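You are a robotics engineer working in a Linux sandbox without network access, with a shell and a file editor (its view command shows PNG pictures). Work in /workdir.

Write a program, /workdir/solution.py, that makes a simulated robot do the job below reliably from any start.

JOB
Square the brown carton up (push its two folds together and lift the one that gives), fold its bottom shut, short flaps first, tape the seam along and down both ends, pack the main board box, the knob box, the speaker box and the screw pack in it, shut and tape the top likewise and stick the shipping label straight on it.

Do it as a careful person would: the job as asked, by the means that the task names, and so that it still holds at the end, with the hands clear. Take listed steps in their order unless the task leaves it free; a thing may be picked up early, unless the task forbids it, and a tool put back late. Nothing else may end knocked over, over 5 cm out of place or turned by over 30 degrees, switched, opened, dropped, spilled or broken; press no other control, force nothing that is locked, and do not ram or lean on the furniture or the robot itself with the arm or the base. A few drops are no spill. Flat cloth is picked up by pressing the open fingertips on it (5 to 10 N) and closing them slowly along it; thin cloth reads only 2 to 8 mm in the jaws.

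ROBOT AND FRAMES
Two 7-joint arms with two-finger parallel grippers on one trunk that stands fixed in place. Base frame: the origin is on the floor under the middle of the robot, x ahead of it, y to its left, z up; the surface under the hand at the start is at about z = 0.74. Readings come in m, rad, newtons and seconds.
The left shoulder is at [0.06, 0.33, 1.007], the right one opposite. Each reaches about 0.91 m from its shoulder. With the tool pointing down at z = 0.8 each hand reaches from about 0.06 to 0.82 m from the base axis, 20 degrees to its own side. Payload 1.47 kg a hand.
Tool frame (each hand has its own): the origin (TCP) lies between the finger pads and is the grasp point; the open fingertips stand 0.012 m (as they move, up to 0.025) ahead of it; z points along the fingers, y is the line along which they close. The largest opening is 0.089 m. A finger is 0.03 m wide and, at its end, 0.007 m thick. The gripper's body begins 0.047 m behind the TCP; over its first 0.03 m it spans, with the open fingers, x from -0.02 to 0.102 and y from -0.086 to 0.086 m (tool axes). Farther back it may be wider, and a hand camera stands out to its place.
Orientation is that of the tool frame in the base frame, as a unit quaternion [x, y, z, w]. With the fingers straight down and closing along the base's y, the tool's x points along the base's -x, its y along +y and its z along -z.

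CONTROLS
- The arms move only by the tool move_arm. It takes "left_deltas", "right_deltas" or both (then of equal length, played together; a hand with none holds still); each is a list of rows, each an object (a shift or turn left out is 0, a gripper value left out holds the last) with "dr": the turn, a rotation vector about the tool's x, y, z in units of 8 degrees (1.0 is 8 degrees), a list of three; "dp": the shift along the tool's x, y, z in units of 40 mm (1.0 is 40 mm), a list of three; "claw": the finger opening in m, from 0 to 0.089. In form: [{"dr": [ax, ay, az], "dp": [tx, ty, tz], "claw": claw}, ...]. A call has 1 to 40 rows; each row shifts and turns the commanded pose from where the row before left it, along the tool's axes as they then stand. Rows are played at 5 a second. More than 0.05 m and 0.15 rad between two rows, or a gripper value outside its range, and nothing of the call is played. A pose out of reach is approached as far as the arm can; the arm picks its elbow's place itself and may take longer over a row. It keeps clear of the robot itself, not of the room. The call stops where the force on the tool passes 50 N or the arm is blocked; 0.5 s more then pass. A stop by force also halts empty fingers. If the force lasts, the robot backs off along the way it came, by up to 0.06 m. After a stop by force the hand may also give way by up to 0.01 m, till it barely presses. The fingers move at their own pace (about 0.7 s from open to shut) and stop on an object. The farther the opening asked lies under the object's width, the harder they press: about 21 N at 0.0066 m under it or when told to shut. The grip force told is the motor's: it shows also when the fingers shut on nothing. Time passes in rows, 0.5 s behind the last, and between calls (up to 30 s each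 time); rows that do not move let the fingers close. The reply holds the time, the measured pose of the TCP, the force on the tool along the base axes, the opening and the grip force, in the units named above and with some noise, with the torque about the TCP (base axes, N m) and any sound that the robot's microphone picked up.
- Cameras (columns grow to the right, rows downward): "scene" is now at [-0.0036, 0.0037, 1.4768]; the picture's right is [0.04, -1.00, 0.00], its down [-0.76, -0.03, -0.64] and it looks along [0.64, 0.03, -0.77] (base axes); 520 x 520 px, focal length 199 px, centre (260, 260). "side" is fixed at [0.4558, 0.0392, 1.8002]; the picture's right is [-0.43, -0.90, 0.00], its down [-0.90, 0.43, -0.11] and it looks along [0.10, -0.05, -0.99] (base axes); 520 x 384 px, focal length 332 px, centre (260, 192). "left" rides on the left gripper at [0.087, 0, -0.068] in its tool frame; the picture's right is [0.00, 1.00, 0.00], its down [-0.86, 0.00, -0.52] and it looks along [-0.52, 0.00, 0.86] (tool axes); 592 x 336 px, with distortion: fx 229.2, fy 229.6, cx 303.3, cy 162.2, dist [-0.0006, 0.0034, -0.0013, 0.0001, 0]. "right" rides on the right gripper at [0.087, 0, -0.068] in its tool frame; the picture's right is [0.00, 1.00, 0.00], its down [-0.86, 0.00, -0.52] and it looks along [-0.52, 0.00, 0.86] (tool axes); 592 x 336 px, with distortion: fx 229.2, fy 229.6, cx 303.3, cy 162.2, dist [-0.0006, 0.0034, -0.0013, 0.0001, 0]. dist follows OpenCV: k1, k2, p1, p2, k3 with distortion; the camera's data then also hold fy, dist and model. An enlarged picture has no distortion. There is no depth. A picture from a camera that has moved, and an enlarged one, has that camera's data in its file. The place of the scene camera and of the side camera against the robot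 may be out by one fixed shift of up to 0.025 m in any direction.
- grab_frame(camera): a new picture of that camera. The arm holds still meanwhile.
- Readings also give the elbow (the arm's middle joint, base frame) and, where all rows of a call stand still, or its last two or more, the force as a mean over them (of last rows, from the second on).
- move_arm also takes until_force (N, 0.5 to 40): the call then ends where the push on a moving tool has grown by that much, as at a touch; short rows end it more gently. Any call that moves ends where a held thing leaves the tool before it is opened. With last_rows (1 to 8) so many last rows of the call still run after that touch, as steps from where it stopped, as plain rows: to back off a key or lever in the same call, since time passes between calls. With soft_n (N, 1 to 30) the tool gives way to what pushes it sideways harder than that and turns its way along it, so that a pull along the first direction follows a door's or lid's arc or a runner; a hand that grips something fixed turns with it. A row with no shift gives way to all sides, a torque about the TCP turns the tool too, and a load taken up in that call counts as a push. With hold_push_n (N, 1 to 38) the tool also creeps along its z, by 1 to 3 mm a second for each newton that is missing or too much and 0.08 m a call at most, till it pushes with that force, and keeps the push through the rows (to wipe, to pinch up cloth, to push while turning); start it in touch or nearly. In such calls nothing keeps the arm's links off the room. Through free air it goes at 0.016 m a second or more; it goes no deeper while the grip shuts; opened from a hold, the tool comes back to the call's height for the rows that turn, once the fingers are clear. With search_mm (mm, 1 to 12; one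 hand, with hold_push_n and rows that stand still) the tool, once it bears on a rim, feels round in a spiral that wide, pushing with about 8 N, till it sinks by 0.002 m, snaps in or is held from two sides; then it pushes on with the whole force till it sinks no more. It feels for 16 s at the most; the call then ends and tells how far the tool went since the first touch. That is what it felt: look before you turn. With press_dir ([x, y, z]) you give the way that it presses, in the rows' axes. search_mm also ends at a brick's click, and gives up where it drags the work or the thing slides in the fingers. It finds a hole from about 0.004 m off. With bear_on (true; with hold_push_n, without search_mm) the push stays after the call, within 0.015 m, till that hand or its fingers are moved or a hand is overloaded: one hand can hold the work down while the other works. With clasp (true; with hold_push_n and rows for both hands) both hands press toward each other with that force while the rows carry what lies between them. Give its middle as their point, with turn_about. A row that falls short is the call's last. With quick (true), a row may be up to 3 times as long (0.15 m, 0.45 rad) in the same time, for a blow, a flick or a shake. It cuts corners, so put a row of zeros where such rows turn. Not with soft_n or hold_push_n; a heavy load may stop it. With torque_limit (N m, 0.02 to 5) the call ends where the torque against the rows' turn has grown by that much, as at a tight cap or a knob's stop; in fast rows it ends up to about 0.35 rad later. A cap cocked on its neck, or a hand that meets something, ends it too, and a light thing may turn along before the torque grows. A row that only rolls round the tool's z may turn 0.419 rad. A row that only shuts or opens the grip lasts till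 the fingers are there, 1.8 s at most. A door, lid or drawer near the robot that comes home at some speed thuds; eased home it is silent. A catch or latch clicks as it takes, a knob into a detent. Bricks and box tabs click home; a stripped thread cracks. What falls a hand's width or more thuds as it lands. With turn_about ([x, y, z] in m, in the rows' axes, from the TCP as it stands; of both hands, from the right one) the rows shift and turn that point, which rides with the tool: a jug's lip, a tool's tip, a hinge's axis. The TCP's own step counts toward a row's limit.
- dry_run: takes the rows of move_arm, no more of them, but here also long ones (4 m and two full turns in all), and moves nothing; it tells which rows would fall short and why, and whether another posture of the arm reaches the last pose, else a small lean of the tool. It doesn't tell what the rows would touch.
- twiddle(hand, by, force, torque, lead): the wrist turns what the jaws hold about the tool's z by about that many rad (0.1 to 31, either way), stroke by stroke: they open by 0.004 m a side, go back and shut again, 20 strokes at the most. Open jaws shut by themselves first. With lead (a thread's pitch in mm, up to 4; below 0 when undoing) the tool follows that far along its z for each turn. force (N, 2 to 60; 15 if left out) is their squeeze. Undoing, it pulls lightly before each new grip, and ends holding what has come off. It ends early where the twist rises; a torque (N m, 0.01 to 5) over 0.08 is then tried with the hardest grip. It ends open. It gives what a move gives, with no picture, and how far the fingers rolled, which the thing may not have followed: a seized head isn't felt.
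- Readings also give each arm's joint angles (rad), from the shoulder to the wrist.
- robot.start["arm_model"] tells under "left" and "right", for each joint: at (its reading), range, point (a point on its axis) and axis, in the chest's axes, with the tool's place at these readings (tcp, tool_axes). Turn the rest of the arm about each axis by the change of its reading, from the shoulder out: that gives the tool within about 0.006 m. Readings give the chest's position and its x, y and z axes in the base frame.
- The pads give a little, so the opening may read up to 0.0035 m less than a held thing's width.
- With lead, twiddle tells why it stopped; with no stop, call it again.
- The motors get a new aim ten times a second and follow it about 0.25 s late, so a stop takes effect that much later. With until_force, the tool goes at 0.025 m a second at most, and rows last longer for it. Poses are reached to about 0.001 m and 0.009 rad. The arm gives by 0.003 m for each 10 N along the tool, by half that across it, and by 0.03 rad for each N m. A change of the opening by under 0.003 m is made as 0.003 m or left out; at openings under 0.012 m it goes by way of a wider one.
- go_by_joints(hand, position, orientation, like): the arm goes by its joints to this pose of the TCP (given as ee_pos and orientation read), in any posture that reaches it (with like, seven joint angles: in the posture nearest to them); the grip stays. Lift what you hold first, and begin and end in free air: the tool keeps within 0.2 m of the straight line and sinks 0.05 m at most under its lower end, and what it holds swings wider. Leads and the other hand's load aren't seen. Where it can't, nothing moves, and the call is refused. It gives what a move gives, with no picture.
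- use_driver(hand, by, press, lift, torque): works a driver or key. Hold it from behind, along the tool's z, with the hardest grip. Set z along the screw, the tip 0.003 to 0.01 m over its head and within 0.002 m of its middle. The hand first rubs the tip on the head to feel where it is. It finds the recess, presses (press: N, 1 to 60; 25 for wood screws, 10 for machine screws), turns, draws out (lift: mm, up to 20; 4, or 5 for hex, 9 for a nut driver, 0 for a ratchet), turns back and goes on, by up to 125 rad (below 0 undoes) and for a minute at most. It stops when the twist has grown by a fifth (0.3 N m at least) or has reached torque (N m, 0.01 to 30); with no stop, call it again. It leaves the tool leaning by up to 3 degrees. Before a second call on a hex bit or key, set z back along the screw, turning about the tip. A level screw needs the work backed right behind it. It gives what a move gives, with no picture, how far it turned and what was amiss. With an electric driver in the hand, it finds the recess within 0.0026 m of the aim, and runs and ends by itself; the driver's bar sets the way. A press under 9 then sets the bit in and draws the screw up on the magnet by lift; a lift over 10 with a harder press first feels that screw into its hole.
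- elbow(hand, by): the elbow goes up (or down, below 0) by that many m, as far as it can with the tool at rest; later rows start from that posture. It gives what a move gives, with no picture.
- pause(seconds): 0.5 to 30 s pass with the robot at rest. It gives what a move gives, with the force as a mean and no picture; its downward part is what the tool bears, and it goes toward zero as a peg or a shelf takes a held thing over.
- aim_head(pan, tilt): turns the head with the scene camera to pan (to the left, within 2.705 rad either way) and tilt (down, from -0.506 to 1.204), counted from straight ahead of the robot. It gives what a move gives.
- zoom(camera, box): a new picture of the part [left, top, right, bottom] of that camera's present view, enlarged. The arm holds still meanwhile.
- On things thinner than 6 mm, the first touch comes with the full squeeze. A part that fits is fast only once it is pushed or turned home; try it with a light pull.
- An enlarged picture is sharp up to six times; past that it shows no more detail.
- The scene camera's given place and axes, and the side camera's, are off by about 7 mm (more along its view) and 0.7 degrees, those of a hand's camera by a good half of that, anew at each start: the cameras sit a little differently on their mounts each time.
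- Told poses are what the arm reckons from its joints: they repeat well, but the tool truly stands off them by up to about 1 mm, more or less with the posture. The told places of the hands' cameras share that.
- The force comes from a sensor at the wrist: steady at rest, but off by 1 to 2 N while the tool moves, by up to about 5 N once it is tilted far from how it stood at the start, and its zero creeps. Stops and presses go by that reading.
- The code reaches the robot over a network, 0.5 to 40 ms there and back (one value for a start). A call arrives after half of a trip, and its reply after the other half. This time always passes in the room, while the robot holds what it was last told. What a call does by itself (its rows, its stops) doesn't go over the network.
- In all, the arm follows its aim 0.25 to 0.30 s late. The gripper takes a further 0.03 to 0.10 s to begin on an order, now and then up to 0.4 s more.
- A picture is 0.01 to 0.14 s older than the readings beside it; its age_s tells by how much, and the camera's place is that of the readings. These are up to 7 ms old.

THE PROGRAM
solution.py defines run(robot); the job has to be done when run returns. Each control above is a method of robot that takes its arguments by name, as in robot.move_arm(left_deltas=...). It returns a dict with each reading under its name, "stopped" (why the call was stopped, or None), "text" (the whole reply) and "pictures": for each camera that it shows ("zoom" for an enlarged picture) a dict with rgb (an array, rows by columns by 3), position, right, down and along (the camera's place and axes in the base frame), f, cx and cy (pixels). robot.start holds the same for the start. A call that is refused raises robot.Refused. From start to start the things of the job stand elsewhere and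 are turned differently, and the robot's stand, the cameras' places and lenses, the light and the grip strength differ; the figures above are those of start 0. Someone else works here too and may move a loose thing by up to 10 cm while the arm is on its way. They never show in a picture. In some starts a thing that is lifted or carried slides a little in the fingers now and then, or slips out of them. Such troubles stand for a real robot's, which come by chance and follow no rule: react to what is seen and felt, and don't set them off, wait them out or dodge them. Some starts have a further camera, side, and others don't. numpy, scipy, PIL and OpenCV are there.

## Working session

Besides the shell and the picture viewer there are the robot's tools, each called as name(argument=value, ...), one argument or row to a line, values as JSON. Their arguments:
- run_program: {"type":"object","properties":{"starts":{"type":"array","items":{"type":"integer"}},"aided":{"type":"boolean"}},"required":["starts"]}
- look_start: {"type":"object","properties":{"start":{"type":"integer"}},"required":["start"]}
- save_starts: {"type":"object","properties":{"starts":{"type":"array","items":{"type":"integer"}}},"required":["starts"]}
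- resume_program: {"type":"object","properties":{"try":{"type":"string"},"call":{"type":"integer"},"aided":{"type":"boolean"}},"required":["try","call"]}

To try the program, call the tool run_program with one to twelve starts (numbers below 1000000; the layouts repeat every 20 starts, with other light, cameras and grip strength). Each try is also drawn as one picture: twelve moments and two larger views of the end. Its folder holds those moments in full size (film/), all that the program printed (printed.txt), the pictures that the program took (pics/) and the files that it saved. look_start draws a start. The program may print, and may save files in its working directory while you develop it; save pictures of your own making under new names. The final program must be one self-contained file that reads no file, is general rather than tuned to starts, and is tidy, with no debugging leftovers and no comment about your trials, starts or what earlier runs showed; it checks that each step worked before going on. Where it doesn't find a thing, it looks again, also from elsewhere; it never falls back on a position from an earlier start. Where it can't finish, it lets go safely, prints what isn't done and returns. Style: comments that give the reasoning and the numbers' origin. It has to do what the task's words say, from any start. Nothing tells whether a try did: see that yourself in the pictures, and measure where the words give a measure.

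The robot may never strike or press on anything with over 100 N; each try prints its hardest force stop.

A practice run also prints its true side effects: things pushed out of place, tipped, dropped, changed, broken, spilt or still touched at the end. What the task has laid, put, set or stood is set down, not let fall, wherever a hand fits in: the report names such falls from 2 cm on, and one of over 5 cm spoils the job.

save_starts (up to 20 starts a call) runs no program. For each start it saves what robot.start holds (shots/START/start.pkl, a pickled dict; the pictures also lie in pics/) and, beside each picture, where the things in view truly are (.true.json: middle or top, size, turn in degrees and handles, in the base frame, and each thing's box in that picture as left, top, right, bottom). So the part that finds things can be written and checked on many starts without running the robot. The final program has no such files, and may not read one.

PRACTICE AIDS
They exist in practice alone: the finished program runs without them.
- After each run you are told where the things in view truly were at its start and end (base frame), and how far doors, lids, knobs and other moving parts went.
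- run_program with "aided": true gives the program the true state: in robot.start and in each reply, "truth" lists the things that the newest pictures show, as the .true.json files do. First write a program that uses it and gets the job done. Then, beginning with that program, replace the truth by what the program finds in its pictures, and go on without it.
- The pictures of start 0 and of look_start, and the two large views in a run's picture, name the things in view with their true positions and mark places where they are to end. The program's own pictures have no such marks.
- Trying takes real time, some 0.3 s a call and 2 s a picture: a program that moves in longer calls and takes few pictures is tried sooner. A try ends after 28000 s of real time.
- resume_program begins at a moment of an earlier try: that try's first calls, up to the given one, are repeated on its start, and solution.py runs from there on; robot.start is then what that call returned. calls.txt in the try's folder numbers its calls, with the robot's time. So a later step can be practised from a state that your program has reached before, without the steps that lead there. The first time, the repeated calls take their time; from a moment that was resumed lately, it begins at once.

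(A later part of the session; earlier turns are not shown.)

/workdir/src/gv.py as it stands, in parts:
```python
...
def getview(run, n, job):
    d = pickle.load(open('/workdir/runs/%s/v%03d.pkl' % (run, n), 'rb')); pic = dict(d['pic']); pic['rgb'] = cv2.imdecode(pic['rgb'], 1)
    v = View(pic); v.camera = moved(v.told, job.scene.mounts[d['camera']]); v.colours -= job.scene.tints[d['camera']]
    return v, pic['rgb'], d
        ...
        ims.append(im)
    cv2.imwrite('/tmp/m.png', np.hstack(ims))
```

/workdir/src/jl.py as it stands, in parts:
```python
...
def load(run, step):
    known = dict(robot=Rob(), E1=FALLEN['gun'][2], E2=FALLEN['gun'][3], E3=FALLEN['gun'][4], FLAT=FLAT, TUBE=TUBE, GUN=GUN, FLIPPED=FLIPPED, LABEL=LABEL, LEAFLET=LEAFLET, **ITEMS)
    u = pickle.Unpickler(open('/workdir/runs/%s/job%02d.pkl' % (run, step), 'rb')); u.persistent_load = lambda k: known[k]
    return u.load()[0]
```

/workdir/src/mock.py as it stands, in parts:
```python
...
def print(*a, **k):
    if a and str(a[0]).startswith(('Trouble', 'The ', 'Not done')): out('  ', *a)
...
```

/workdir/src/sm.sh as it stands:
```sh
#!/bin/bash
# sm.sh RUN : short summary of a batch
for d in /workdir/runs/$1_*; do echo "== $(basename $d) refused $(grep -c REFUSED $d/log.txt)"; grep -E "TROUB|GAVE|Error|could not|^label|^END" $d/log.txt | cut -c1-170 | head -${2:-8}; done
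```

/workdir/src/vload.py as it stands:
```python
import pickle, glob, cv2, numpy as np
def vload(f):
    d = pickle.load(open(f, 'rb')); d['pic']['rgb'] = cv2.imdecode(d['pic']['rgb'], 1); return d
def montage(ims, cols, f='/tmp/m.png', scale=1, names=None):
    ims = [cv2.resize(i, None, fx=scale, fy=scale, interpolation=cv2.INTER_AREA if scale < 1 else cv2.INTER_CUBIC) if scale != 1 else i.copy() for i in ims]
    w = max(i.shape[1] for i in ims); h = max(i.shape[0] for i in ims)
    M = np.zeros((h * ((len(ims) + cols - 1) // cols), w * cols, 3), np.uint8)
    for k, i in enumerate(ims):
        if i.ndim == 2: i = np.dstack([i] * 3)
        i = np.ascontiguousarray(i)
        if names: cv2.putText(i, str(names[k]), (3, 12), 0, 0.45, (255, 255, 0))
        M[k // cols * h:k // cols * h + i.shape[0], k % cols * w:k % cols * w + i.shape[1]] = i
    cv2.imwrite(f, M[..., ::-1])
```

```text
truly, at the end (base frame, m): brown carton middle [0.537, -0.258, 0.79], turned -176.0 degrees; main board box middle [0.589, -0.225, 0.76], turned 96.0 degrees; brown carton inside top [0.531, -0.166, 0.748], turned -176.0 degrees; knob box middle [0.482, -0.236, 0.761], turned 90.0 degrees; speaker box middle [0.565, -0.154, 0.762], turned -87.0 degrees; screw pack middle [0.494, -0.156, 0.764], turned -25.0 degrees; shipping label middle [0.526, -0.133, 0.84], turned -86.0 degrees; brown carton front top flap middle [0.534, -0.212, 0.838], turned to 90.1 degrees (shut 90.0, open 0.0); brown carton right top flap middle [0.458, -0.17, 0.834], turned to 89.9 degrees (shut 90.0, open 0.0); brown carton right wall middle [0.413, -0.174, 0.79], turned to 88.8 degrees (shut 90.0, open 0.0)
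truly, parts that move: brown carton back wall turns from 90 (shut) to 0 (open) degrees: 178 at the start, 45 to 178 on the way, 91.2 at the end; brown carton back bottom flap turns from 90 (shut) to 0 (open) degrees: 0 at the start, -1 to 90.3 on the way, 90 at the end; brown carton back top flap turns from 90 (shut) to 0 (open) degrees: 0 at the start, -2.6 to 90.3 on the way, 90.1 at the end; brown carton front bottom flap turns from 90 (shut) to 0 (open) degrees: 0 at the start, -0.2 to 90.3 on the way, 90 at the end; brown carton left wall turns from 90 (shut) to 0 (open) degrees: 2 at the start, 2 to 135 on the way, 88.8 at the end; brown carton left bottom flap turns from 90 (shut) to 0 (open) degrees: 0 at the start, 0 to 109.9 on the way, 89.7 at the end; brown carton front top flap turns from 90 (shut) to 0 (open) degrees: 0 at the start, -1.3 to 90.3 on the way, 90.1 at the end; brown carton left top flap turns from 90 (shut) to 0 (open) degrees: 0 at the start, -0.2 to 110.5 on the way, 89.9 at the end

start 54: the program ran to its end; ended at 1274 s after 625 calls; force stops 0; side effects: none; picture: runs/065_start54/film.png
truly, at the start (base frame, m): brown carton middle [0.537, -0.222, 0.742], turned -84.0 degrees; main board box middle [0.588, 0.084, 0.753], turned 103.0 degrees; brown carton inside top [0.495, -0.226, 0.833], turned -84.0 degrees; knob box middle [0.786, 0.145, 0.754], turned 144.0 degrees; speaker box middle [0.553, 0.203, 0.755], turned 44.0 degrees; screw pack middle [0.639, -0.029, 0.756], turned -130.0 degrees; shipping label middle [0.753, -0.007, 0.815], turned -110.0 degrees; brown carton front bottom flap middle [0.444, -0.232, 0.742], turned to 0.0 degrees (shut 90.0, open 0.0); brown carton left bottom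 flap middle [0.445, -0.206, 0.749], turned to 0.0 degrees (shut 90.0, open 0.0); brown carton back bottom flap middle [0.462, -0.411, 0.752], turned to 0.0 degrees (shut 90.0, open 0.0); brown carton left wall middle [0.534, -0.197, 0.749], turned to 2.0 degrees (shut 90.0, open 0.0); brown carton back wall middle [0.555, -0.401, 0.752], turned to 178.0 degrees (shut 90.0, open 0.0); brown carton left top flap middle [0.624, -0.188, 0.749], turned to 0.0 degrees (shut 90.0, open 0.0); brown carton front top flap middle [0.63, -0.212, 0.742], turned to 0.0 degrees (shut 90.0, open 0.0); brown carton back top flap middle [0.649, -0.391, 0.752], turned to 0.0 degrees (shut 90.0, open 0.0); label feeder middle [0.778, -0.016, 0.777], turned -110.0 degrees
truly, at the end (base frame, m): brown carton middle [0.539, -0.261, 0.79], turned -177.0 degrees; main board box middle [0.588, -0.227, 0.76], turned -84.0 degrees; brown carton inside top [0.534, -0.169, 0.748], turned -177.0 degrees; knob box middle [0.482, -0.239, 0.761], turned 90.0 degrees; speaker box middle [0.567, -0.157, 0.762], turned -87.0 degrees; screw pack middle [0.494, -0.158, 0.764], turned 5.0 degrees; shipping label middle [0.53, -0.133, 0.841], turned -87.0 degrees; brown carton front top flap middle [0.537, -0.215, 0.838], turned to 90.1 degrees (shut 90.0, open 0.0); brown carton right top flap middle [0.46, -0.172, 0.834], turned to 89.9 degrees (shut 90.0, open 0.0); brown carton right wall middle [0.414, -0.176, 0.79], turned to 87.9 degrees (shut 90.0, open 0.0)
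truly, parts that move: brown carton front bottom flap turns from 90 (shut) to 0 (open) degrees: 0 at the start, 0 to 90.3 on the way, 90 at the end; brown carton left bottom flap turns from 90 (shut) to 0 (open) degrees: 0 at the start, 0 to 108.3 on the way, 89.7 at the end; brown carton back bottom flap turns from 90 (shut) to 0 (open) degrees: 0 at the start, -0.9 to 90.3 on the way, 90 at the end; brown carton left wall turns from 90 (shut) to 0 (open) degrees: 2 at the start, 2 to 135 on the way, 87.9 at the end; brown carton back wall turns from 90 (shut) to 0 (open) degrees: 178 at the start, 45 to 178 on the way, 92.1 at the end; brown carton left top flap turns from 90 (shut) to 0 (open) degrees: 0 at the start, -0.4 to 111.8 on the way, 89.9 at the end; brown carton front top flap turns from 90 (shut) to 0 (open) degrees: 0 at the start, -1.4 to 90.3 on the way, 90.1 at the end; brown carton back top flap turns from 90 (shut) to 0 (open) degrees: 0 at the start, -1.9 to 90.3 on the way, 90.1 at the end

start 57: the program ran to its end; ended at 1178 s after 557 calls; force stops 0; side effects: none; picture: runs/065_start57/film.png
truly, at the start (base frame, m): brown carton middle [0.565, -0.2, 0.742], turned -90.0 degrees; main board box middle [0.491, -0.037, 0.753], turned 79.0 degrees; brown carton inside top [0.523, -0.2, 0.833], turned -90.0 degrees; knob box middle [0.451, 0.16, 0.754], turned -43.0 degrees; speaker box middle [0.681, 0.157, 0.755], turned 16.0 degrees; screw pack middle [0.611, 0.179, 0.756], turned -7.0 degrees; shipping label middle [0.685, 0.04, 0.815], turned -90.0 degrees; brown carton left bottom flap middle [0.475, -0.175, 0.749], turned to 0.0 degrees (shut 90.0, open 0.0); brown carton front bottom flap middle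 [0.471, -0.2, 0.742], turned to 0.0 degrees (shut 90.0, open 0.0); brown carton left wall middle [0.565, -0.175, 0.749], turned to 2.0 degrees (shut 90.0, open 0.0); brown carton back bottom flap middle [0.471, -0.38, 0.752], turned to 0.0 degrees (shut 90.0, open 0.0); brown carton back wall middle [0.565, -0.38, 0.752], turned to 178.0 degrees (shut 90.0, open 0.0); brown carton left top flap middle [0.655, -0.175, 0.749], turned to 0.0 degrees (shut 90.0, open 0.0); brown carton front top flap middle [0.659, -0.2, 0.742], turned to 0.0 degrees (shut 90.0, open 0.0); brown carton back top flap middle [0.659, -0.38, 0.752], turned to 0.0 degrees (shut 90.0, open 0.0); label feeder middle [0.711, 0.04, 0.777], turned -90.0 degrees
truly, at the end (base frame, m): brown carton middle [0.504, -0.263, 0.79], turned -177.0 degrees; main board box middle [0.557, -0.229, 0.76], turned 96.0 degrees; brown carton inside top [0.499, -0.171, 0.748], turned -177.0 degrees; knob box middle [0.451, -0.242, 0.761], turned -88.0 degrees; speaker box middle [0.534, -0.157, 0.762], turned 94.0 degrees; screw pack middle [0.462, -0.16, 0.764], turned -43.0 degrees; shipping label middle [0.495, -0.135, 0.84], turned -87.0 degrees; brown carton front top flap middle [0.502, -0.217, 0.838], turned to 90.1 degrees (shut 90.0, open 0.0); brown carton right top flap middle [0.428, -0.175, 0.834], turned to 89.9 degrees (shut 90.0, open 0.0); brown carton right wall middle [0.382, -0.178, 0.79], turned to 89.8 degrees (shut 90.0, open 0.0); blue tape gun middle [0.591, -0.626, 0.769], turned 10.0 degrees
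truly, parts that move: brown carton left bottom flap turns from 90 (shut) to 0 (open) degrees: 0 at the start, 0 to 112.4 on the way, 89.7 at the end; brown carton front bottom flap turns from 90 (shut) to 0 (open) degrees: 0 at the start, -0.1 to 90.3 on the way, 90 at the end; brown carton left wall turns from 90 (shut) to 0 (open) degrees: 2 at the start, 2 to 135 on the way, 89.8 at the end; brown carton back bottom flap turns from 90 (shut) to 0 (open) degrees: 0 at the start, -0.3 to 90.3 on the way, 90 at the end; brown carton back wall turns from 90 (shut) to 0 (open) degrees: 178 at the start, 45 to 178 on the way, 90.2 at the end; brown carton left top flap turns from 90 (shut) to 0 (open) degrees: 0 at the start, 0 to 110.8 on the way, 89.9 at the end; brown carton front top flap turns from 90 (shut) to 0 (open) degrees: 0 at the start, -0.2 to 90.3 on the way, 90.1 at the end; brown carton back top flap turns from 90 (shut) to 0 (open) degrees: 0 at the start, -2.2 to 90.3 on the way, 90.1 at the end
```

```bash
cd /workdir/src; ./sm.sh 065 10 | cut -c1-190
```

```text
== 065_start40 refused 38
TROUBLE call 77 the right hand finds no clear way run/make_room/move_aside/shift/set_down/reach
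TROUBLE call 232 the gun has slid in the fingers run/tape/pin_and_roll/run_gun/expect
TROUBLE call 336 the gun slipped out of the fingers run/<lambda>/put_gun/move_gun/set_down/move/play/call/call
TROUBLE call 413 the main board box slipped out of the fingers run/<lambda>/pack/move/play/call/call
label (array([-1.1,  3.1,  0. ]), array([0. , 0. , 0.1])) 1.0
END call 722 t=1436 cpu=225 ([0.537, -0.258, 0.79], -176.0, 90) ftf=90.1 rtf=89.9 rw=88.8
== 065_start41 refused 0
TROUBLE call 250 the main board box is not where it was run/<lambda>/pack/take/expect
TROUBLE call 441 the gun slipped out of the fingers run/tape/pin_and_roll/run_gun/reach/transit/move/play/call/call
label (array([ 1.7, -1.8,  0. ]), array([0. , 0. , 0.9])) 1.0
END call 578 t=1167 cpu=134 ([0.522, -0.258, 0.79], -174.0, 90) ftf=90.1 rtf=89.9 rw=89.0
== 065_start43 refused 0
label (array([-1.5, -0.6,  0. ]), array([ 0. ,  0. , -0.4])) 1.0
END call 538 t=1076 cpu=107 ([0.509, -0.26, 0.79], -176.0, 90) ftf=90.1 rtf=89.9 rw=88.5
== 065_start46 refused 0
label (array([-0.8,  1.3,  0. ]), array([ 0. ,  0. , -0.7])) 1.0
END call 607 t=1266 cpu=146 ([0.507, -0.261, 0.79], -176.0, 90) ftf=90.1 rtf=89.9 rw=89.8
== 065_start49 refused 0
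label (array([-2.4,  1.4,  0. ]), array([0. , 0. , 0.1])) 1.0
END call 519 t=1046 cpu=105 ([0.503, -0.296, 0.79], -179.0, 90) btf=90.1 fbf=90.0 ftf=90.1 ltf=89.9 rtf=89.9 rw=88.8
== 065_start51 refused 0
TROUBLE call 344 the speaker box is not where it was run/<lambda>/pack/take/expect
TROUBLE call 364 the speaker box slipped out of the fingers run/<lambda>/pack/move/play/call/call
TROUBLE call 508 the gun does not lie in the fingers as it should run/tape/pin_and_roll/run_gun/gun_has_slid/expect
label (array([0.3, 0.7, 0. ]), array([0. , 0. , 0.2])) 1.0
END call 663 t=1342 cpu=179 ([0.498, -0.296, 0.79], -180.0, 90) btf=90.1 fbf=90.0 ftf=90.1 ltf=89.9 rtf=89.9 rw=89.1
== 065_start53 refused 7
TROUBLE call 200 the gun has slid in the fingers run/tape/pin_and_roll/run_gun/expect
label (array([1.2, 2.2, 0. ]), array([0. , 0. , 0.5])) 1.0
END call 603 t=1275 cpu=182 ([0.5, -0.293, 0.79], -179.0, 90) btf=90.1 fbf=90.0 ftf=90.1 ltf=89.9 rtf=89.9 rw=89.2
== 065_start54 refused 0
TROUBLE call 333 the knob box is not where it was run/<lambda>/pack/take/expect
label (array([-3.5,  0.5,  0. ]), array([ 0. ,  0. , -0.3])) 1.0
END call 625 t=1273 cpu=147 ([0.539, -0.261, 0.79], -177.0, 90) ftf=90.1 rtf=89.9 rw=87.9
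== 065_start55 refused 4
TROUBLE call 178 the gun has slid in the fingers run/tape/pin_and_roll/run_gun/expect
TROUBLE call 220 the gun has slid in the fingers run/tape/pin_and_roll/run_gun/expect
The right hand could not get clear: a move ended early: stopped in row 8 (right hand): the force on the tool passed its limit at 55 N (the readings are from after the sto
The right hand could not get clear: a move ended early: stopped in row 5 (right hand): the arm was blocked; the commanded pose is now the measured one
TROUBLE call 240 the right hand does not reach that far run/tape/put_gun/move_gun/set_down/reach/expect
The right hand could not get clear: the right hand does not reach that far
The right hand could not get clear: the right hand does not reach that far
GAVE UP
END call 244 t=483 cpu=83 ([0.486, -0.274, 0.879], 5.0, 90) bbf=52.7 fbf=52.5 ftf=0.3 lbf=87.8 ltf=-0.0 lw=89.7
== 065_start56 refused 0
TROUBLE call 368 the screw pack is not where it was run/<lambda>/pack/take/expect
label (array([-2.6,  1.9,  0. ]), array([0. , 0. , 0.3])) 1.0
END call 570 t=1165 cpu=126 ([0.508, -0.26, 0.79], -176.0, 90) ftf=90.1 rtf=89.9 rw=88.3
== 065_start57 refused 0
TROUBLE call 223 the gun came down on something run/<lambda>/put_gun/move_gun/set_down
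label (array([-0.5,  0.5,  0. ]), array([ 0. ,  0. , -0.6])) 1.0
END call 557 t=1177 cpu=143 ([0.504, -0.263, 0.79], -177.0, 90) ftf=90.1 rtf=89.9 rw=89.8
== 065_start58 refused 0
TROUBLE call 299 the fingers met something at the knob box run/<lambda>/pack/take/lift
label (array([-1.3, -0.8,  0. ]), array([0. , 0. , 0.1])) 1.0
END call 607 t=1216 cpu=132 ([0.505, -0.262, 0.79], -176.0, 90) ftf=90.1 rtf=89.9 rw=89.3
```

```bash
cd /workdir/runs/065_start55; grep -n "^#8" log.txt; sed -n '/^#8/,$p' log.txt | cut -c1-230 | grep -v "   roll"
```

```text
76:#8 tape the bottom: call 154 t=309 cpu=44
#8 tape the bottom: call 154 t=309 cpu=44
  look 156 gun scene [ 0.466 -0.545  4.36 ] 0.97 err -0.4 -1.5 0.4 
  look 157 carton scene [  0.499  -0.206 180.442] 0.90 err -0.2 -1.0 -0.6 ([0.5, -0.297, 0.879], 1.0, 90) bbf=52.9 btf=0.8 bw=90.8 fbf=52.1 lbf=88.2 ltf=-0.0 lw=89.2 rbf=88.2 rtf=0.0
   joints 158 left [ 0.6  0.6  0.7  1.1 -0.6  1.5 -1.9] t=319
seam -0.004824144492640459
  look 163 carton scene [  0.498  -0.206 180.34 ] 0.72 err -0.5 -0.3 -0.7 ([0.5, -0.298, 0.879], 1.0, 90) bbf=90.3 btf=0.2 bw=90.8 fbf=90.3 ftf=1.8 lbf=90.0 ltf=-0.0 lw=89.2
  look 168 gun right [ 0.465 -0.545  4.318] 0.88 err -1.1 -1.1 0.3 
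    held 172 gun [ 0.7 16.6 29.9] tilt 0 0 yaw -0
    held 173 gun [ 1.5 16.7 28.3] tilt 91 90 yaw 2
   joints 173 right [-1.7  1.3  1.4  1.7  0.2  1.7  0.4] t=346
    held 174 gun [ 1.8 17.4 27.5] tilt 91 90 yaw 3
    held 175 gun [ 1.8 17.6 27.5] tilt 92 90 yaw 15
    held 176 gun [ 1.9 16.8 27.4] tilt 92 90 yaw 15
    held 177 gun [ 1.9 16.8 27.4] tilt 92 90 yaw 15
in hand (array([ 0.1, -2.3, -0. ]), array([ 0.1,  2.9, -0.4])) 0.7797619047619048 0.008141720764537081
    held 178 gun [ 0.1 19.6 28.2] tilt 92 93 yaw -3
TROUBLE call 178 the gun has slid in the fingers run/tape/pin_and_roll/run_gun/expect
    held 179 gun [ 0.1 19.6 27.5] tilt 93 93 yaw -3
    held 180 gun [-0.1 19.5 28.4] tilt 93 93 yaw -4
    held 181 gun [-0.1 19.5 28.4] tilt 93 93 yaw -4
   !! call 181 move_arm ['stopped in row 3 (left hand): the held thing left the tool; the commanded pose is now the measured one']
    held 182 gun [-0.1 19.5 28.4] tilt 93 93 yaw -4
    held 183 gun [-0.  19.5 27.6] tilt 93 93 yaw -4
    held 184 gun [-0.  19.5 27.5] tilt 93 93 yaw -4
    held 185 gun [ 0.2 19.1 28.3] tilt 0 0 yaw 1
    held 186 gun [ 0.1 19.3 27.3] tilt 1 0 yaw 0
    held 187 gun [ 0.2 19.8 27.5] tilt 1 0 yaw 0
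  look 193 carton scene [  0.494  -0.205 180.315] 0.84 err -0.6 -0.5 -0.7 ([0.496, -0.297, 0.879], 1.0, 90) bbf=52.9 bw=90.7 fbf=52.9 ftf=1.4 lbf=88.1 ltf=-0.0 lw=89.3 rbf=88.1
  look 194 gun scene [ 0.464 -0.544  4.287] 0.80 err -0.9 -1.1 0.3 
  look 198 gun right [ 0.464 -0.543  4.4  ] 0.48 err -0.9 -0.5 0.4 
  look 200 carton scene [  0.495  -0.206 180.274] 0.92 err 0.4 -1.3 -0.7 ([0.496, -0.297, 0.879], 1.0, 90) bbf=52.9 bw=90.7 fbf=52.9 ftf=1.4 lbf=88.1 ltf=-0.0 lw=89.3 rbf=88.1
seam -0.004124144492640425
  look 206 carton scene [  0.494  -0.207 180.178] 0.74 err -0.8 0.2 0.2 ([0.496, -0.298, 0.879], 0.0, 90) bbf=90.3 btf=-0.0 bw=90.6 fbf=90.3 ftf=2.2 lbf=90.0 ltf=-0.0 lw=89.4
  look 211 gun right [ 0.464 -0.544  4.286] 0.90 err -1.5 -0.7 0.3 
    held 215 gun [ 1.4 17.4 29.8] tilt 1 0 yaw -0
    held 216 gun [ 1.9 16.8 29.6] tilt 90 90 yaw 1
    held 217 gun [82.5 17.7 33.1] tilt 89 90 yaw -7
    held 218 gun [82.5 17.6 33.1] tilt 89 90 yaw -7
    held 219 gun [82.5 17.6 33.1] tilt 89 90 yaw -7
in hand (array([-3. , -1.8, 67.3]), array([  2.1, -75.7,  -0.8])) 0.7183098591549296 0.22736374687549007
    held 220 gun [-12.6  17.3 -91.3] tilt 89 17 yaw -7
TROUBLE call 220 the gun has slid in the fingers run/tape/pin_and_roll/run_gun/expect
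    held 221 gun [-12.7  17.1 -91.3] tilt 89 17 yaw -7
    held 222 gun [-12.8  17.1 -91.3] tilt 89 17 yaw -7
    held 223 gun [-12.6  16.8 -92.2] tilt 89 17 yaw -7
   !! call 223 move_arm ['stopped in row 1 (left hand): the held thing left the tool; the commanded pose is now the measured one']
    held 224 gun [-12.9  16.9 -91.3] tilt 89 17 yaw -7
    held 225 gun [-12.6  17.  -91.2] tilt 89 17 yaw -7
    held 226 gun [-12.9  16.9 -91.3] tilt 89 17 yaw -7
    held 227 gun [-12.4  17.4 -91.2] tilt 89 17 yaw -7
   REFUSED 228 go_by_joints it found no way there; nothing moved
   REFUSED 229 go_by_joints it found no way there; nothing moved
   REFUSED 230 go_by_joints it found no way there; nothing moved
   REFUSED 231 go_by_joints it found no way there; nothing moved
    held 232 gun [-11.8  17.3 -91.5] tilt 75 0 yaw -3
   joints 232 right [-0.9  0.7  1.1  1.3 -0.5  2.8  0.1] t=467
    held 233 gun [ 28.   19.  -63.6] tilt 35 17 yaw -4
   !! call 233 move_arm ['stopped in row 8 (right hand): the force on the tool passed its limit at 55 N (the readings are from after the stop); the commande']
The right hand could not get clear: a move ended early: stopped in row 8 (right hand): the force on the tool passed its limit at 55 N (the readings are from after the stop); the commanded pose is now the measured one
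    held 234 gun [ 28.1  19.  -62.8] tilt 36 17 yaw -4
    held 235 gun [ 10.9  18.3 -78.2] tilt 47 15 yaw -6
    held 236 gun [ 28.2  18.9 -63.1] tilt 33 18 yaw -5
   !! call 236 move_arm ['stopped in row 5 (right hand): the arm was blocked; the commanded pose is now the measured one']
The right hand could not get clear: a move ended early: stopped in row 5 (right hand): the arm was blocked; the commanded pose is now the measured one
    held 237 gun [-75.7  14.3 -99.9] tilt 28 74 yaw 7
    held 238 gun [-75.7  14.3 -99.9] tilt 28 74 yaw 7
  look 238 carton scene [  0.476  -0.183 184.686] 0.90 err -0.8 0.0 -0.3 ([0.486, -0.274, 0.879], 5.0, 90) bbf=52.7 fbf=52.5 ftf=0.3 lbf=87.8 ltf=-0.0 lw=89.7 rbf=87.8
    held 239 gun [-85.6  14.2 -98.1] tilt 32 74 yaw 7
    held 240 gun [-85.6  14.2 -98.1] tilt 32 74 yaw 7
in hand (array([-27.5,   0.9,   0.8]), array([ -0.1, -72.2,   2.5])) 0.7552447552447552 0.19165685082692313
TROUBLE call 240 the right hand does not reach that far run/tape/put_gun/move_gun/set_down/reach/expect
    held 241 gun [-111.7   17.5   27.1] tilt 33 147 yaw 0
    held 242 gun [-112.    17.5   29.3] tilt 34 147 yaw 0
The right hand could not get clear: the right hand does not reach that far
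    held 243 gun [-112.3   17.5   31.5] tilt 35 147 yaw 0
    held 244 gun [-112.    17.5   32.9] tilt 36 147 yaw 0
The right hand could not get clear: the right hand does not reach that far
GAVE UP
END call 244 t=483 cpu=83 ([0.486, -0.274, 0.879], 5.0, 90) bbf=52.7 fbf=52.5 ftf=0.3 lbf=87.8 ltf=-0.0 lw=89.7
```

View /workdir/runs/065_start55/film.png

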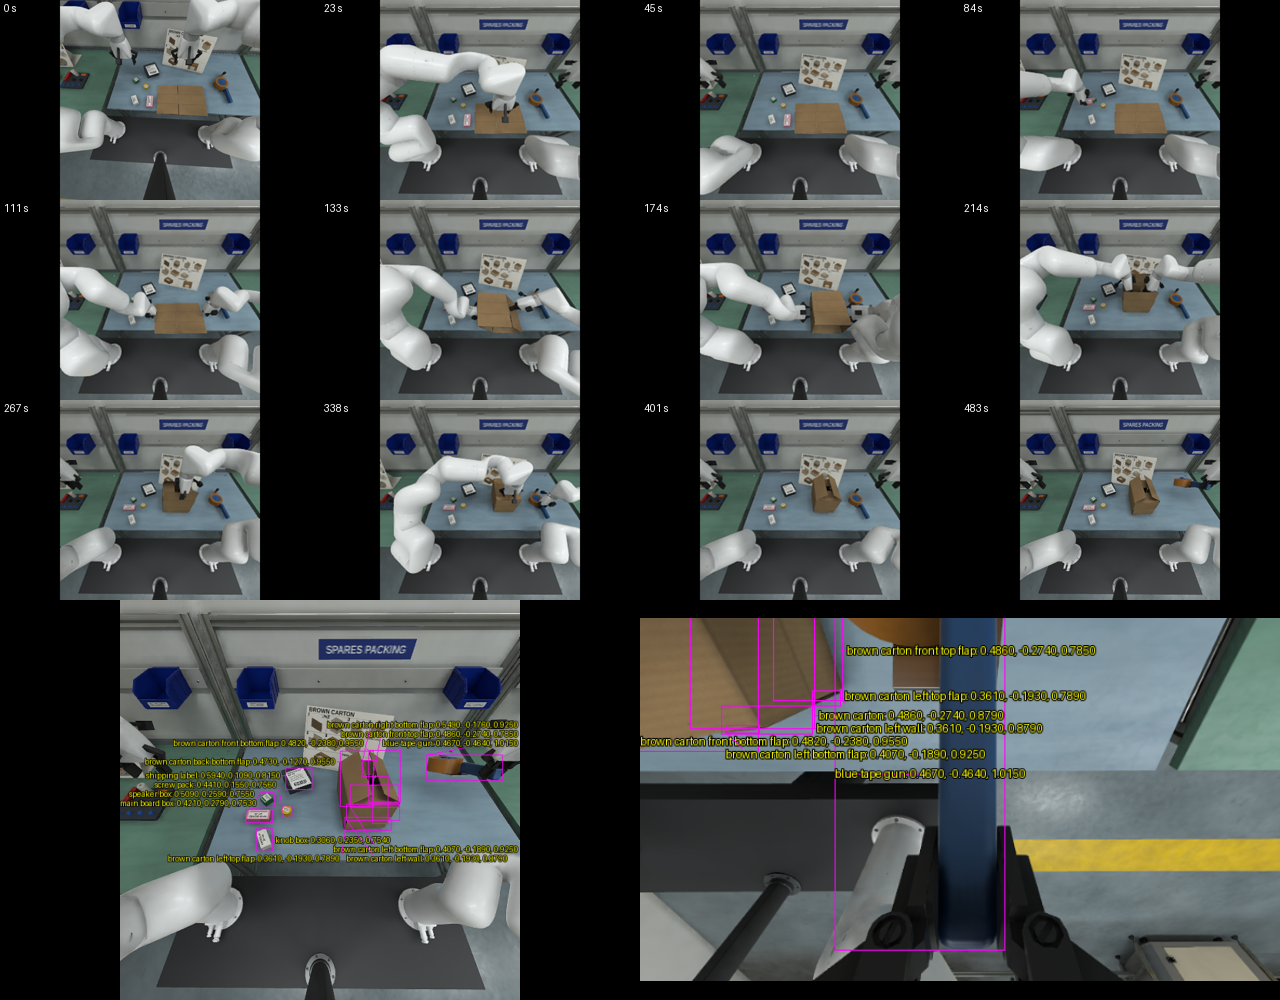

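```bash
cd /workdir/runs; for s in 40:232 51:508 53:200 57:223 40:336 41:441; do d=065_start${s%%:*}; n=${s##*:}; echo "=== $s"; grep -v "   roll\|REFUSED" $d/log.txt | grep -B9 -A22 "TROUBLE call $n" | grep "held\|in hand\|TROUBLE\|look.* gun\|!!\|drag\|joints" | cut -c1-130 | awk '{k=$3$4$5$6$7$8$9; if (k!=p) print; p=k}' | head -24; done
```

```text
=== 40:232
  look 223 gun right [ 0.679 -0.519 30.639] 0.79 err 0.7 -2.0 -0.4 
    held 227 gun [-1.9 16.9 -8.2] tilt 21 1 yaw -1
    held 228 gun [-1.9 16.6 -8.3] tilt 100 90 yaw 24
    held 229 gun [-1.6 16.7 -8.4] tilt 110 90 yaw -23
    held 230 gun [-2.2 17.3 -8. ] tilt 110 90 yaw -24
in hand (array([ -8.2,  -0.8, -34.1]), array([-0.6, 17.1, -1.2])) 0.9210526315789473 0.07684580494597718
    held 232 gun [-1.8 17.6 27.3] tilt 110 107 yaw 1
TROUBLE call 232 the gun has slid in the fingers run/tape/pin_and_roll/run_gun/expect
    held 233 gun [-2.3 17.7 27.3] tilt 110 107 yaw 1
    held 234 gun [-2.4 17.3 26.9] tilt 110 107 yaw 1
    held 235 gun [-2.4 18.3 26.8] tilt 110 107 yaw 1
   !! call 235 move_arm ['stopped in row 3 (left hand): the held thing left the tool; the commanded pose is now the measured one']
    held 236 gun [-2.4 17.3 26.9] tilt 110 107 yaw 1
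    held 237 gun [-2.3 18.3 27.1] tilt 110 107 yaw 1
    held 238 gun [-2.4 18.3 26.9] tilt 110 107 yaw 1
    held 255 gun [-1.3 17.9 28. ] tilt 3 0 yaw 1
   joints 255 right [-0.2 -0.6 -0.3  2.2  0.1  1.3 -1. ] t=477
    held 256 gun [-1.3 17.6 27.1] tilt 3 0 yaw 1
    held 257 gun [-1.5 18.1 27.1] tilt 3 0 yaw 1
    held 258 gun [-1.3 18.6 28.7] tilt 0 1 yaw 1
  look 265 gun scene [ 0.674 -0.521 31.628] 0.88  
  look 269 gun right [ 0.678 -0.52  31.292] 0.48 err 0.1 -2.4 -0.7 
  look 282 gun right [ 0.678 -0.519 31.407] 0.80 err 0.3 -1.8 -0.6 
    held 286 gun [ 0.9 18.  29.5] tilt 0 0 yaw 1
=== 51:508
  look 499 gun right [ 0.629 -0.587 15.435] 0.90 err 0.5 -0.4 0.4 
    held 503 gun [ 0.7 17.3 30.2] tilt 0 0 yaw -0
    held 504 gun [ 0.3 16.6 30.2] tilt 90 90 yaw -0
    held 505 gun [32.5 17.5 63.2] tilt 65 90 yaw 18
    held 506 gun [32.5 17.6 63. ] tilt 65 90 yaw 19
in hand (array([36.5,  0.8, 29.7]), array([ -0. , -23.4,   0.7])) 0.3958333333333333 0.08488074691020879
    held 508 gun [32.3 17.7 63.3] tilt 65 90 yaw 18
TROUBLE call 508 the gun does not lie in the fingers as it should run/tape/pin_and_roll/run_gun/gun_has_slid/expect
    held 509 gun [32.1 17.6 63.8] tilt 65 90 yaw 18
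    held 510 gun [32.  17.5 63.7] tilt 65 90 yaw 18
    held 511 gun [32.  17.5 63.8] tilt 65 90 yaw 18
   !! call 511 move_arm ['stopped in row 1 (left hand): the held thing left the tool; the commanded pose is now the measured one']
    held 512 gun [32.  17.5 63.7] tilt 65 90 yaw 18
    held 513 gun [32.  17.5 63.8] tilt 65 90 yaw 18
    held 514 gun [32.  17.6 63.8] tilt 65 90 yaw 18
    held 515 gun [32.7 17.5 62.3] tilt 24 0 yaw 0
   joints 515 right [-0.5  0.4  0.   1.5 -0.   1.3 -0.7] t=1063
    held 516 gun [32.4 18.  62.6] tilt 25 0 yaw -0
    held 517 gun [33.  17.3 61.6] tilt 24 0 yaw 1
    held 518 gun [44.4 17.2 36.2] tilt 6 0 yaw -0
  look 525 gun scene [ 0.675 -0.574 15.757] 0.87  
  look 529 gun right [ 0.674 -0.575 15.741] 0.48 err 0.3 0.4 0.7 
  look 535 gun right [ 0.673 -0.576 15.659] 0.79 err 0.1 -0.1 0.7 
    held 539 gun [-0.  17.8 28.9] tilt 0 0 yaw 0
=== 53:200
  look 191 gun right [ 0.476 -0.54  19.774] 0.90 err 0.6 -0.6 -0.2 
    held 195 gun [-0.3 17.6  4.4] tilt 15 0 yaw 0
    held 196 gun [ 1.4 16.9  9.7] tilt 94 90 yaw 10
   joints 196 right [-0.8  0.8 -0.   1.5  0.9  2.1 -0.4] t=430
    held 197 gun [ 1.5 17.  10. ] tilt 98 90 yaw 41
    held 198 gun [ 1.6 17.1 10. ] tilt 98 90 yaw 41
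in hand (array([-11.7,   2.2, -13.3]), array([ 6.3, 21.1, -0.7])) 0.825 0.07104586201356335
    held 200 gun [ 4.3 17.9 24.9] tilt 98 112 yaw -25
TROUBLE call 200 the gun has slid in the fingers run/tape/pin_and_roll/run_gun/expect
    held 201 gun [ 4.1 17.6 24.6] tilt 98 112 yaw -25
    held 202 gun [ 3.9 17.5 24.6] tilt 98 112 yaw -25
    held 203 gun [ 4.1 17.6 24.5] tilt 98 112 yaw -25
   !! call 203 move_arm ['stopped in row 1 (left hand): the held thing left the tool; the commanded pose is now the measured one']
    held 204 gun [ 4.2 17.5 24.5] tilt 98 112 yaw -25
    held 205 gun [ 4.2 17.6 24.6] tilt 98 112 yaw -25
    held 206 gun [ 4.2 17.5 24.5] tilt 98 112 yaw -25
    held 207 gun [ 4.4 18.  23.7] tilt 14 0 yaw 1
   joints 207 right [ 0.6 -0.4 -1.3  2.6 -0.4  0.4 -0.7] t=456
    held 208 gun [ 4.1 17.5 24.1] tilt 15 0 yaw 0
    held 209 gun [ 4.9 17.2 18.8] tilt 9 0 yaw 0
  look 216 gun scene [ 0.482 -0.544 15.155] 0.91 err -1.2 -2.4 0.2 
  look 220 gun right [ 0.483 -0.542 15.233] 0.48 err 0.1 -1.1 0.2 
  look 233 gun right [ 0.484 -0.542 15.098] 0.92 err 0.6 -1.0 0.1 
    held 237 gun [-0.6 17.3 29.6] tilt 0 0 yaw -0
=== 57:223
    held 218 gun [-0.7 17.8 28.5] tilt 90 90 yaw -1
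in hand (array([-18.2,  11.5,  12.4]), array([23. , 29.9, -1.3])) 0.7484662576687117 0.08218106076334081
    held 220 gun [ 9.  14.  20.8] tilt 38 0 yaw 8
    held 221 gun [17.9  9.4 11.1] tilt 25 0 yaw 0
    held 222 gun [18.4  9.2 10.2] tilt 24 0 yaw -1
    held 223 gun [17.6  9.4  9.9] tilt 25 1 yaw 0
TROUBLE call 223 the gun came down on something run/<lambda>/put_gun/move_gun/set_down
    held 224 gun [18.1  9.   9.9] tilt 25 1 yaw -0
    held 225 gun [17.5  9.2 10.1] tilt 25 1 yaw -0
    held 226 gun [18.6  9.7 10.5] tilt 25 0 yaw -0
    held 227 gun [18.6  9.8 10.6] tilt 24 0 yaw -1
    held 228 gun [17.5  9.8  9.9] tilt 24 0 yaw -1
   joints 231 right [-0.1 -0.5 -0.3  2.1 -0.1  1.5 -0.3] t=474
  look 235 gun scene [ 0.607 -0.656  0.854] 0.78  
  look 239 gun right [ 0.606 -0.656  0.819] 0.48 err -0.2 -1.5 -0.2 
   joints 274 left [-0.   0.2  0.3  2.1 -0.1  0.9  1.8] t=588
    held 282 main board box [ 1.1 -0.2 12.4] tilt 0 0 yaw -0
    held 283 main board box [ 1.6 -0.6 13.3] tilt 0 0 yaw -0
=== 40:336
    held 331 gun [ 0.9 17.2 30.4] tilt 90 90 yaw -1
    held 333 gun [ 1.1 17.1 30.2] tilt 90 90 yaw -1
in hand (array([1.6, 0.5, 3.5]), array([ 0.1,  0.8, -2. ])) 0.702247191011236 0.004651793237761137
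    held 335 gun [ 1.7 17.6 29.1] tilt 1 0 yaw 0
TROUBLE call 336 the gun slipped out of the fingers run/<lambda>/put_gun/move_gun/set_down/move/play/call/call
  look 345 gun scene [ 0.693 -0.552 38.998] 0.85  
  look 349 gun right [ 0.697 -0.551 38.728] 0.52 err 0.5 -2.0 -1.3 
  look 355 gun right [ 0.697 -0.55  38.836] 0.77 err 0.6 -1.2 -1.2 
    held 359 gun [ 0.6 17.9 30. ] tilt 0 0 yaw -0
    held 360 gun [ 0.4 18.1 29.6] tilt 0 0 yaw -0
in hand (array([ 0.2, -0.3,  2. ]), array([ 0.3,  1. , -1. ])) 0.8486486486486486 0.0029824623868293394
    held 362 gun [ 0.1 17.7 29.4] tilt 0 0 yaw 0
    held 363 gun [ 0.8 17.8 30.2] tilt 0 0 yaw 0
    held 364 gun [ 0.3 17.5 29.7] tilt 0 0 yaw 0
  look 368 gun scene [ 0.672 -0.522 30.664] 0.97  
   joints 370 left [-0.3  0.2  0.7  2.1  1.3  0.9  1.1] t=718
   !! call 385 move_arm ['stopped in row 4 (left hand): the held thing left the tool; the commanded pose is now the measured one']
=== 41:441
  look 423 gun scene [ 0.688 -0.519  9.316] 0.97  
   joints 425 left [ 0.3  0.7  1.   1.4 -0.8  1.3 -1.7] t=858
  look 435 gun right [ 0.685 -0.52   9.252] 0.91 err -0.4 1.2 0.3 
    held 439 gun [ 0.4 16.9 29.2] tilt 0 0 yaw -0
TROUBLE call 441 the gun slipped out of the fingers run/tape/pin_and_roll/run_gun/reach/transit/move/play/call/call
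   !! call 443 move_arm ['stopped in row 1 (left hand): the held thing left the tool; the commanded pose is now the measured one']
  look 454 gun scene [ 0.678 -0.505 21.677] 0.89  
  look 458 gun right [ 0.675 -0.506 21.43 ] 0.48 err -0.7 1.1 0.4 
  look 471 gun right [ 0.676 -0.505 21.423] 0.90 err -0.4 1.6 0.4 
    held 475 gun [-0.4 17.1 29.8] tilt 0 0 yaw -0
    held 476 gun [ 0.3 17.4 29.2] tilt 90 90 yaw -0
    held 477 gun [ 0.6 16.6 29.5] tilt 90 90 yaw -1
    held 478 gun [ 0.6 16.5 29.5] tilt 90 90 yaw -2
in hand (array([ 1.4, -1.2,  0.7]), array([0.1, 0.4, 0.2])) 0.7738095238095238 0.0018692726477570014
    held 480 gun [ 0.4 16.6 29.5] tilt 90 90 yaw -1
    held 481 gun [ 0.7 16.9 28.9] tilt 90 90 yaw -2
    held 482 gun [ 0.3 16.5 28.9] tilt 90 90 yaw -1
    held 483 gun [ 1.3 17.5 29.3] tilt 90 90 yaw -2
    held 484 gun [ 0.4 17.6 29. ] tilt 90 90 yaw -1
    held 485 gun [ 0.7 16.8 29.1] tilt 90 90 yaw -1
    held 486 gun [ 1.1 17.  29.8] tilt 90 90 yaw -1
   !! call 486 move_arm ['heard: snap, rip']
```

```bash
cd /workdir/runs; grep -h "in hand" 065_*/log.txt | sed 's/array//g; s/in hand//' | awk '{printf "%s\n", substr($0,1,100)}' | python3 -c "
import sys,re
for l in sys.stdin:
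    v=[float(x) for x in re.findall(r'-?\d+\.?\d*(?:e-?\d+)?',l)]
    print(' '.join('%5.1f'%x for x in v[:6]), '%.2f %.1f'%(v[6], v[7]*1000), end='  |  ')
" | fold -w 150
```

```text
 -8.2  -0.8 -34.1  -0.6  17.1  -1.2 0.92 76.8  |    1.6  -0.3   3.1  -0.1   1.6  -0.8 0.81 3.1  |    1.6   0.5   3.5   0.1   0.8  -2.0 0.70 4.7  |    
0.2  -0.3   2.0   0.3   1.0  -1.0 0.85 3.0  |    2.0  -0.4   3.2  -0.1   1.3  -0.8 0.81 3.2  |    1.4   0.8   2.5   0.2   0.8  -2.2 0.69 4.7  |    1.2
  -1.3   1.1  -0.0  -0.1  -0.1 0.77 2.3  |    0.4  -0.0   1.9   0.0   1.1  -1.2 0.67 3.0  |    1.4  -1.2   0.7   0.1   0.4   0.2 0.77 1.9  |    0.4  -
0.0   1.1   0.0   0.7  -1.0 0.69 2.6  |    2.0  -1.2   2.5   0.3   0.2  -0.8 0.84 4.2  |    2.1  -0.8   2.5   0.2   0.6  -0.6 0.79 3.3  |    2.3  -0.7
   3.5  -0.2   1.0  -1.9 0.70 5.6  |    1.1  -0.7   2.8   0.1   0.6  -0.6 0.80 2.8  |    1.3  -1.0   4.7  -1.6   1.3  -2.0 0.71 5.7  |    0.7   2.4  -
2.6   2.9  -2.0  -1.1 0.73 2.1  |    1.7  -0.4   4.0  -0.1   1.2  -2.0 0.68 5.4  |    1.9  -0.5   1.6   0.9   0.5  -0.7 0.77 3.1  |    1.8  -0.2   3.6
  -0.1   0.8  -2.0 0.66 5.4  |    1.3  -0.9   1.4   0.4   0.3  -0.3 0.76 2.2  |    1.6  -0.3   1.9   0.2  -0.5  -1.1 0.69 4.3  |    1.9  -0.4   2.2   
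0.2   0.1  -0.2 0.77 2.7  |    2.0  -0.1   3.1  -0.1   0.8  -1.4 0.66 4.0  |    1.3  -0.6   2.3   0.2   0.8  -0.1 0.79 1.9  |    0.7  -0.1   4.1  -0.1
   1.3  -1.6 0.69 4.0  |   36.5   0.8  29.7  -0.0 -23.4   0.7 0.40 84.9  |    1.1  -0.4   0.9   0.5   0.6  -0.2 0.85 1.9  |    1.4  -0.5   2.2   0.1  
 1.0   0.2 0.78 2.0  |    3.8   0.9   1.9   2.0  -5.2  -0.3 0.65 13.3  |  -11.7   2.2 -13.3   6.3  21.1  -0.7 0.82 71.0  |    0.9  -2.2   1.5  -0.1   
1.5  -0.3 0.78 3.8  |    1.6  -0.7   1.1   0.1  -0.7  -1.0 0.68 4.1  |    2.2  -1.7   1.2   0.0   0.0  -0.7 0.79 3.9  |    1.1  -0.6   1.2  -0.1   0.6
  -1.4 0.71 4.1  |    2.2   1.5  -1.5   3.0  -1.6  -0.7 0.75 2.1  |    2.8   0.2   1.3   1.3  -1.5  -1.3 0.78 5.6  |    1.3   2.2  -1.7   4.1  -0.9  -
0.7 0.76 2.8  |    2.3  -0.5   2.3   0.2  -0.1  -1.4 0.79 5.0  |    0.1  -2.3  -0.0   0.1   2.9  -0.4 0.78 8.1  |   -3.0  -1.8  67.3   2.1 -75.7  -0.8
 0.72 227.4  |  -27.5   0.9   0.8  -0.1 -72.2   2.5 0.76 191.7  |    2.1   1.2   1.6   0.2   0.5  -0.9 0.84 2.1  |    1.7  -0.5  -0.4   0.5  -0.5  -0.
9 0.78 3.1  |    0.9  -0.5   2.7  -0.3   1.6  -1.8 0.73 5.0  |    2.2  -0.7   1.4   0.2   0.5  -0.5 0.78 2.9  |    1.4  -0.5   2.8  -0.3   1.6  -1.8 0
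.70 4.9  |    0.7  -0.6   2.2   0.3   0.3  -0.3 0.79 2.0  |  -18.2  11.5  12.4  23.0  29.9  -1.3 0.75 82.2  |    0.7  -0.1   1.6   0.7   0.5  -0.2 0.7
8 1.3  |    2.0   0.1   1.4   0.4  -0.0  -1.1 0.66 3.4  |    1.2   1.4   2.9   0.2   0.6  -0.3 0.81 1.9  |    1.8   0.9   2.9   0.6   0.3  -1.3 0.72 3
.3  |    1.0   0.4   2.8   0.2   0.6  -0.1 0.80 1.7  |    1.6   1.2   2.1   0.4   0.1  -1.0 0.71 2.4  |  
```

```bash
cd /workdir/src; cat sh.py gv.py jl.py; cat > mm.py <<'E'
import sys, pickle, cv2, numpy as np
# mm.py cols scale run:n ...
cols, sc = int(sys.argv[1]), float(sys.argv[2]); ims = []
for a in sys.argv[3:]:
    r, n = a.split(':'); d = pickle.load(open('/workdir/runs/%s/v%03d.pkl' % (r if '_' in r else '065_start' + r, int(n)), 'rb'))
    im = cv2.imdecode(d['pic']['rgb'], 1)[..., ::-1]; im = cv2.resize(im, None, fx=sc, fy=sc, interpolation=cv2.INTER_AREA).copy()
    cv2.putText(im, a, (4, 14), 0, 0.5, (0, 255, 255), 1); ims.append(im)
h, w = max(i.shape[0] for i in ims), max(i.shape[1] for i in ims)
out = np.zeros((h * -(-len(ims) // cols), w * cols, 3), np.uint8)
for k, i in enumerate(ims): out[k // cols * h:k // cols * h + i.shape[0], k % cols * w:k % cols * w + i.shape[1]] = i
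cv2.imwrite('/tmp/m.png', out); print(out.shape)
E
python3 mm.py 3 0.7 55:178 55:220 55:240 57:220 53:200 51:508 40:232 41:480 40:362
```

```text
# sh.py run cols scale n n n ... : montage of saved zooms
import sys
from vload import *
run = sorted(glob.glob('/workdir/runs/%s*' % sys.argv[1]))[0]
ns = [int(a) for a in sys.argv[4:]]
montage([vload('%s/v%03d.pkl' % (run, n))['pic']['rgb'] for n in ns], int(sys.argv[2]), scale=float(sys.argv[3]), names=ns)
import sys; sys.path.insert(0,'/workdir/src')
from jl import *
def getview(run, n, job):
    d = pickle.load(open('/workdir/runs/%s/v%03d.pkl' % (run, n), 'rb')); pic = dict(d['pic']); pic['rgb'] = cv2.imdecode(pic['rgb'], 1)
    v = View(pic); v.camera = moved(v.told, job.scene.mounts[d['camera']]); v.colours -= job.scene.tints[d['camera']]
    return v, pic['rgb'], d
if __name__ == '__main__':
    job = load('061_start36', 15); scene = job.scene; sh = standing(UPRIGHT); ims = []
    for n, spots in ((390, [Spot(.47, -.141, 90), Spot(.469, -.208, 143.5)]), (395, [Spot(.47, -.141, 90), Spot(.492, -.169, 178.4)])):
        v, rgb, d = getview('061_start36', n, job); im = rgb[..., ::-1].copy()
        for sp, col in zip(spots, ((0, 255, 0), (0, 0, 255))):
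            pose, share = v.fit(sh, sp.pose); loc, _ = v.outline(sh, pose); print(n, spot_of(pose), share, len(loc))
            for u in v.project(pose.carries(loc)): cv2.circle(im, tuple(map(int, u)), 2, col, -1)
        ims.append(im)
    cv2.imwrite('/tmp/m.png', np.hstack(ims))
# jl.py: load a pickled job offline:  from jl import *; job = load('048_start0', 9)
import sys, types, pickle, builtins
_g = globals()
for _f in 'p1 p2 p3 p4 p5 p6'.split(): exec(compile(open('/workdir/src/%s.py' % _f).read(), _f + '.py', 'exec'), _g)
np.set_printoptions(precision=3, suppress=True, linewidth=200)
sys.modules['sol'] = sys.modules[__name__]
class Rob:
    class Refused(Exception): pass
def load(run, step):
    known = dict(robot=Rob(), E1=FALLEN['gun'][2], E2=FALLEN['gun'][3], E3=FALLEN['gun'][4], FLAT=FLAT, TUBE=TUBE, GUN=GUN, FLIPPED=FLIPPED, LABEL=LABEL, LEAFLET=LEAFLET, **ITEMS)
    u = pickle.Unpickler(open('/workdir/runs/%s/job%02d.pkl' % (run, step), 'rb')); u.persistent_load = lambda k: known[k]
    return u.load()[0]Traceback (most recent call last):
  File "/workdir/src/mm.py", line 5, in <module>
    r, n = a.split(':'); d = pickle.load(open('/workdir/runs/%s/v%03d.pkl' % (r if '_' in r else '065_start' + r, int(n)), 'rb'))
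                                         ~~~~^^^^^^^^^^^^^^^^^^^^^^^^^^^^^^^^^^^^^^^^^^^^^^^^^^^^^^^^^^^^^^^^^^^^^^^^^^^^^^^^^^^
FileNotFoundError: [Errno 2] No such file or directory: '/workdir/runs/065_start55/v178.pkl'
```

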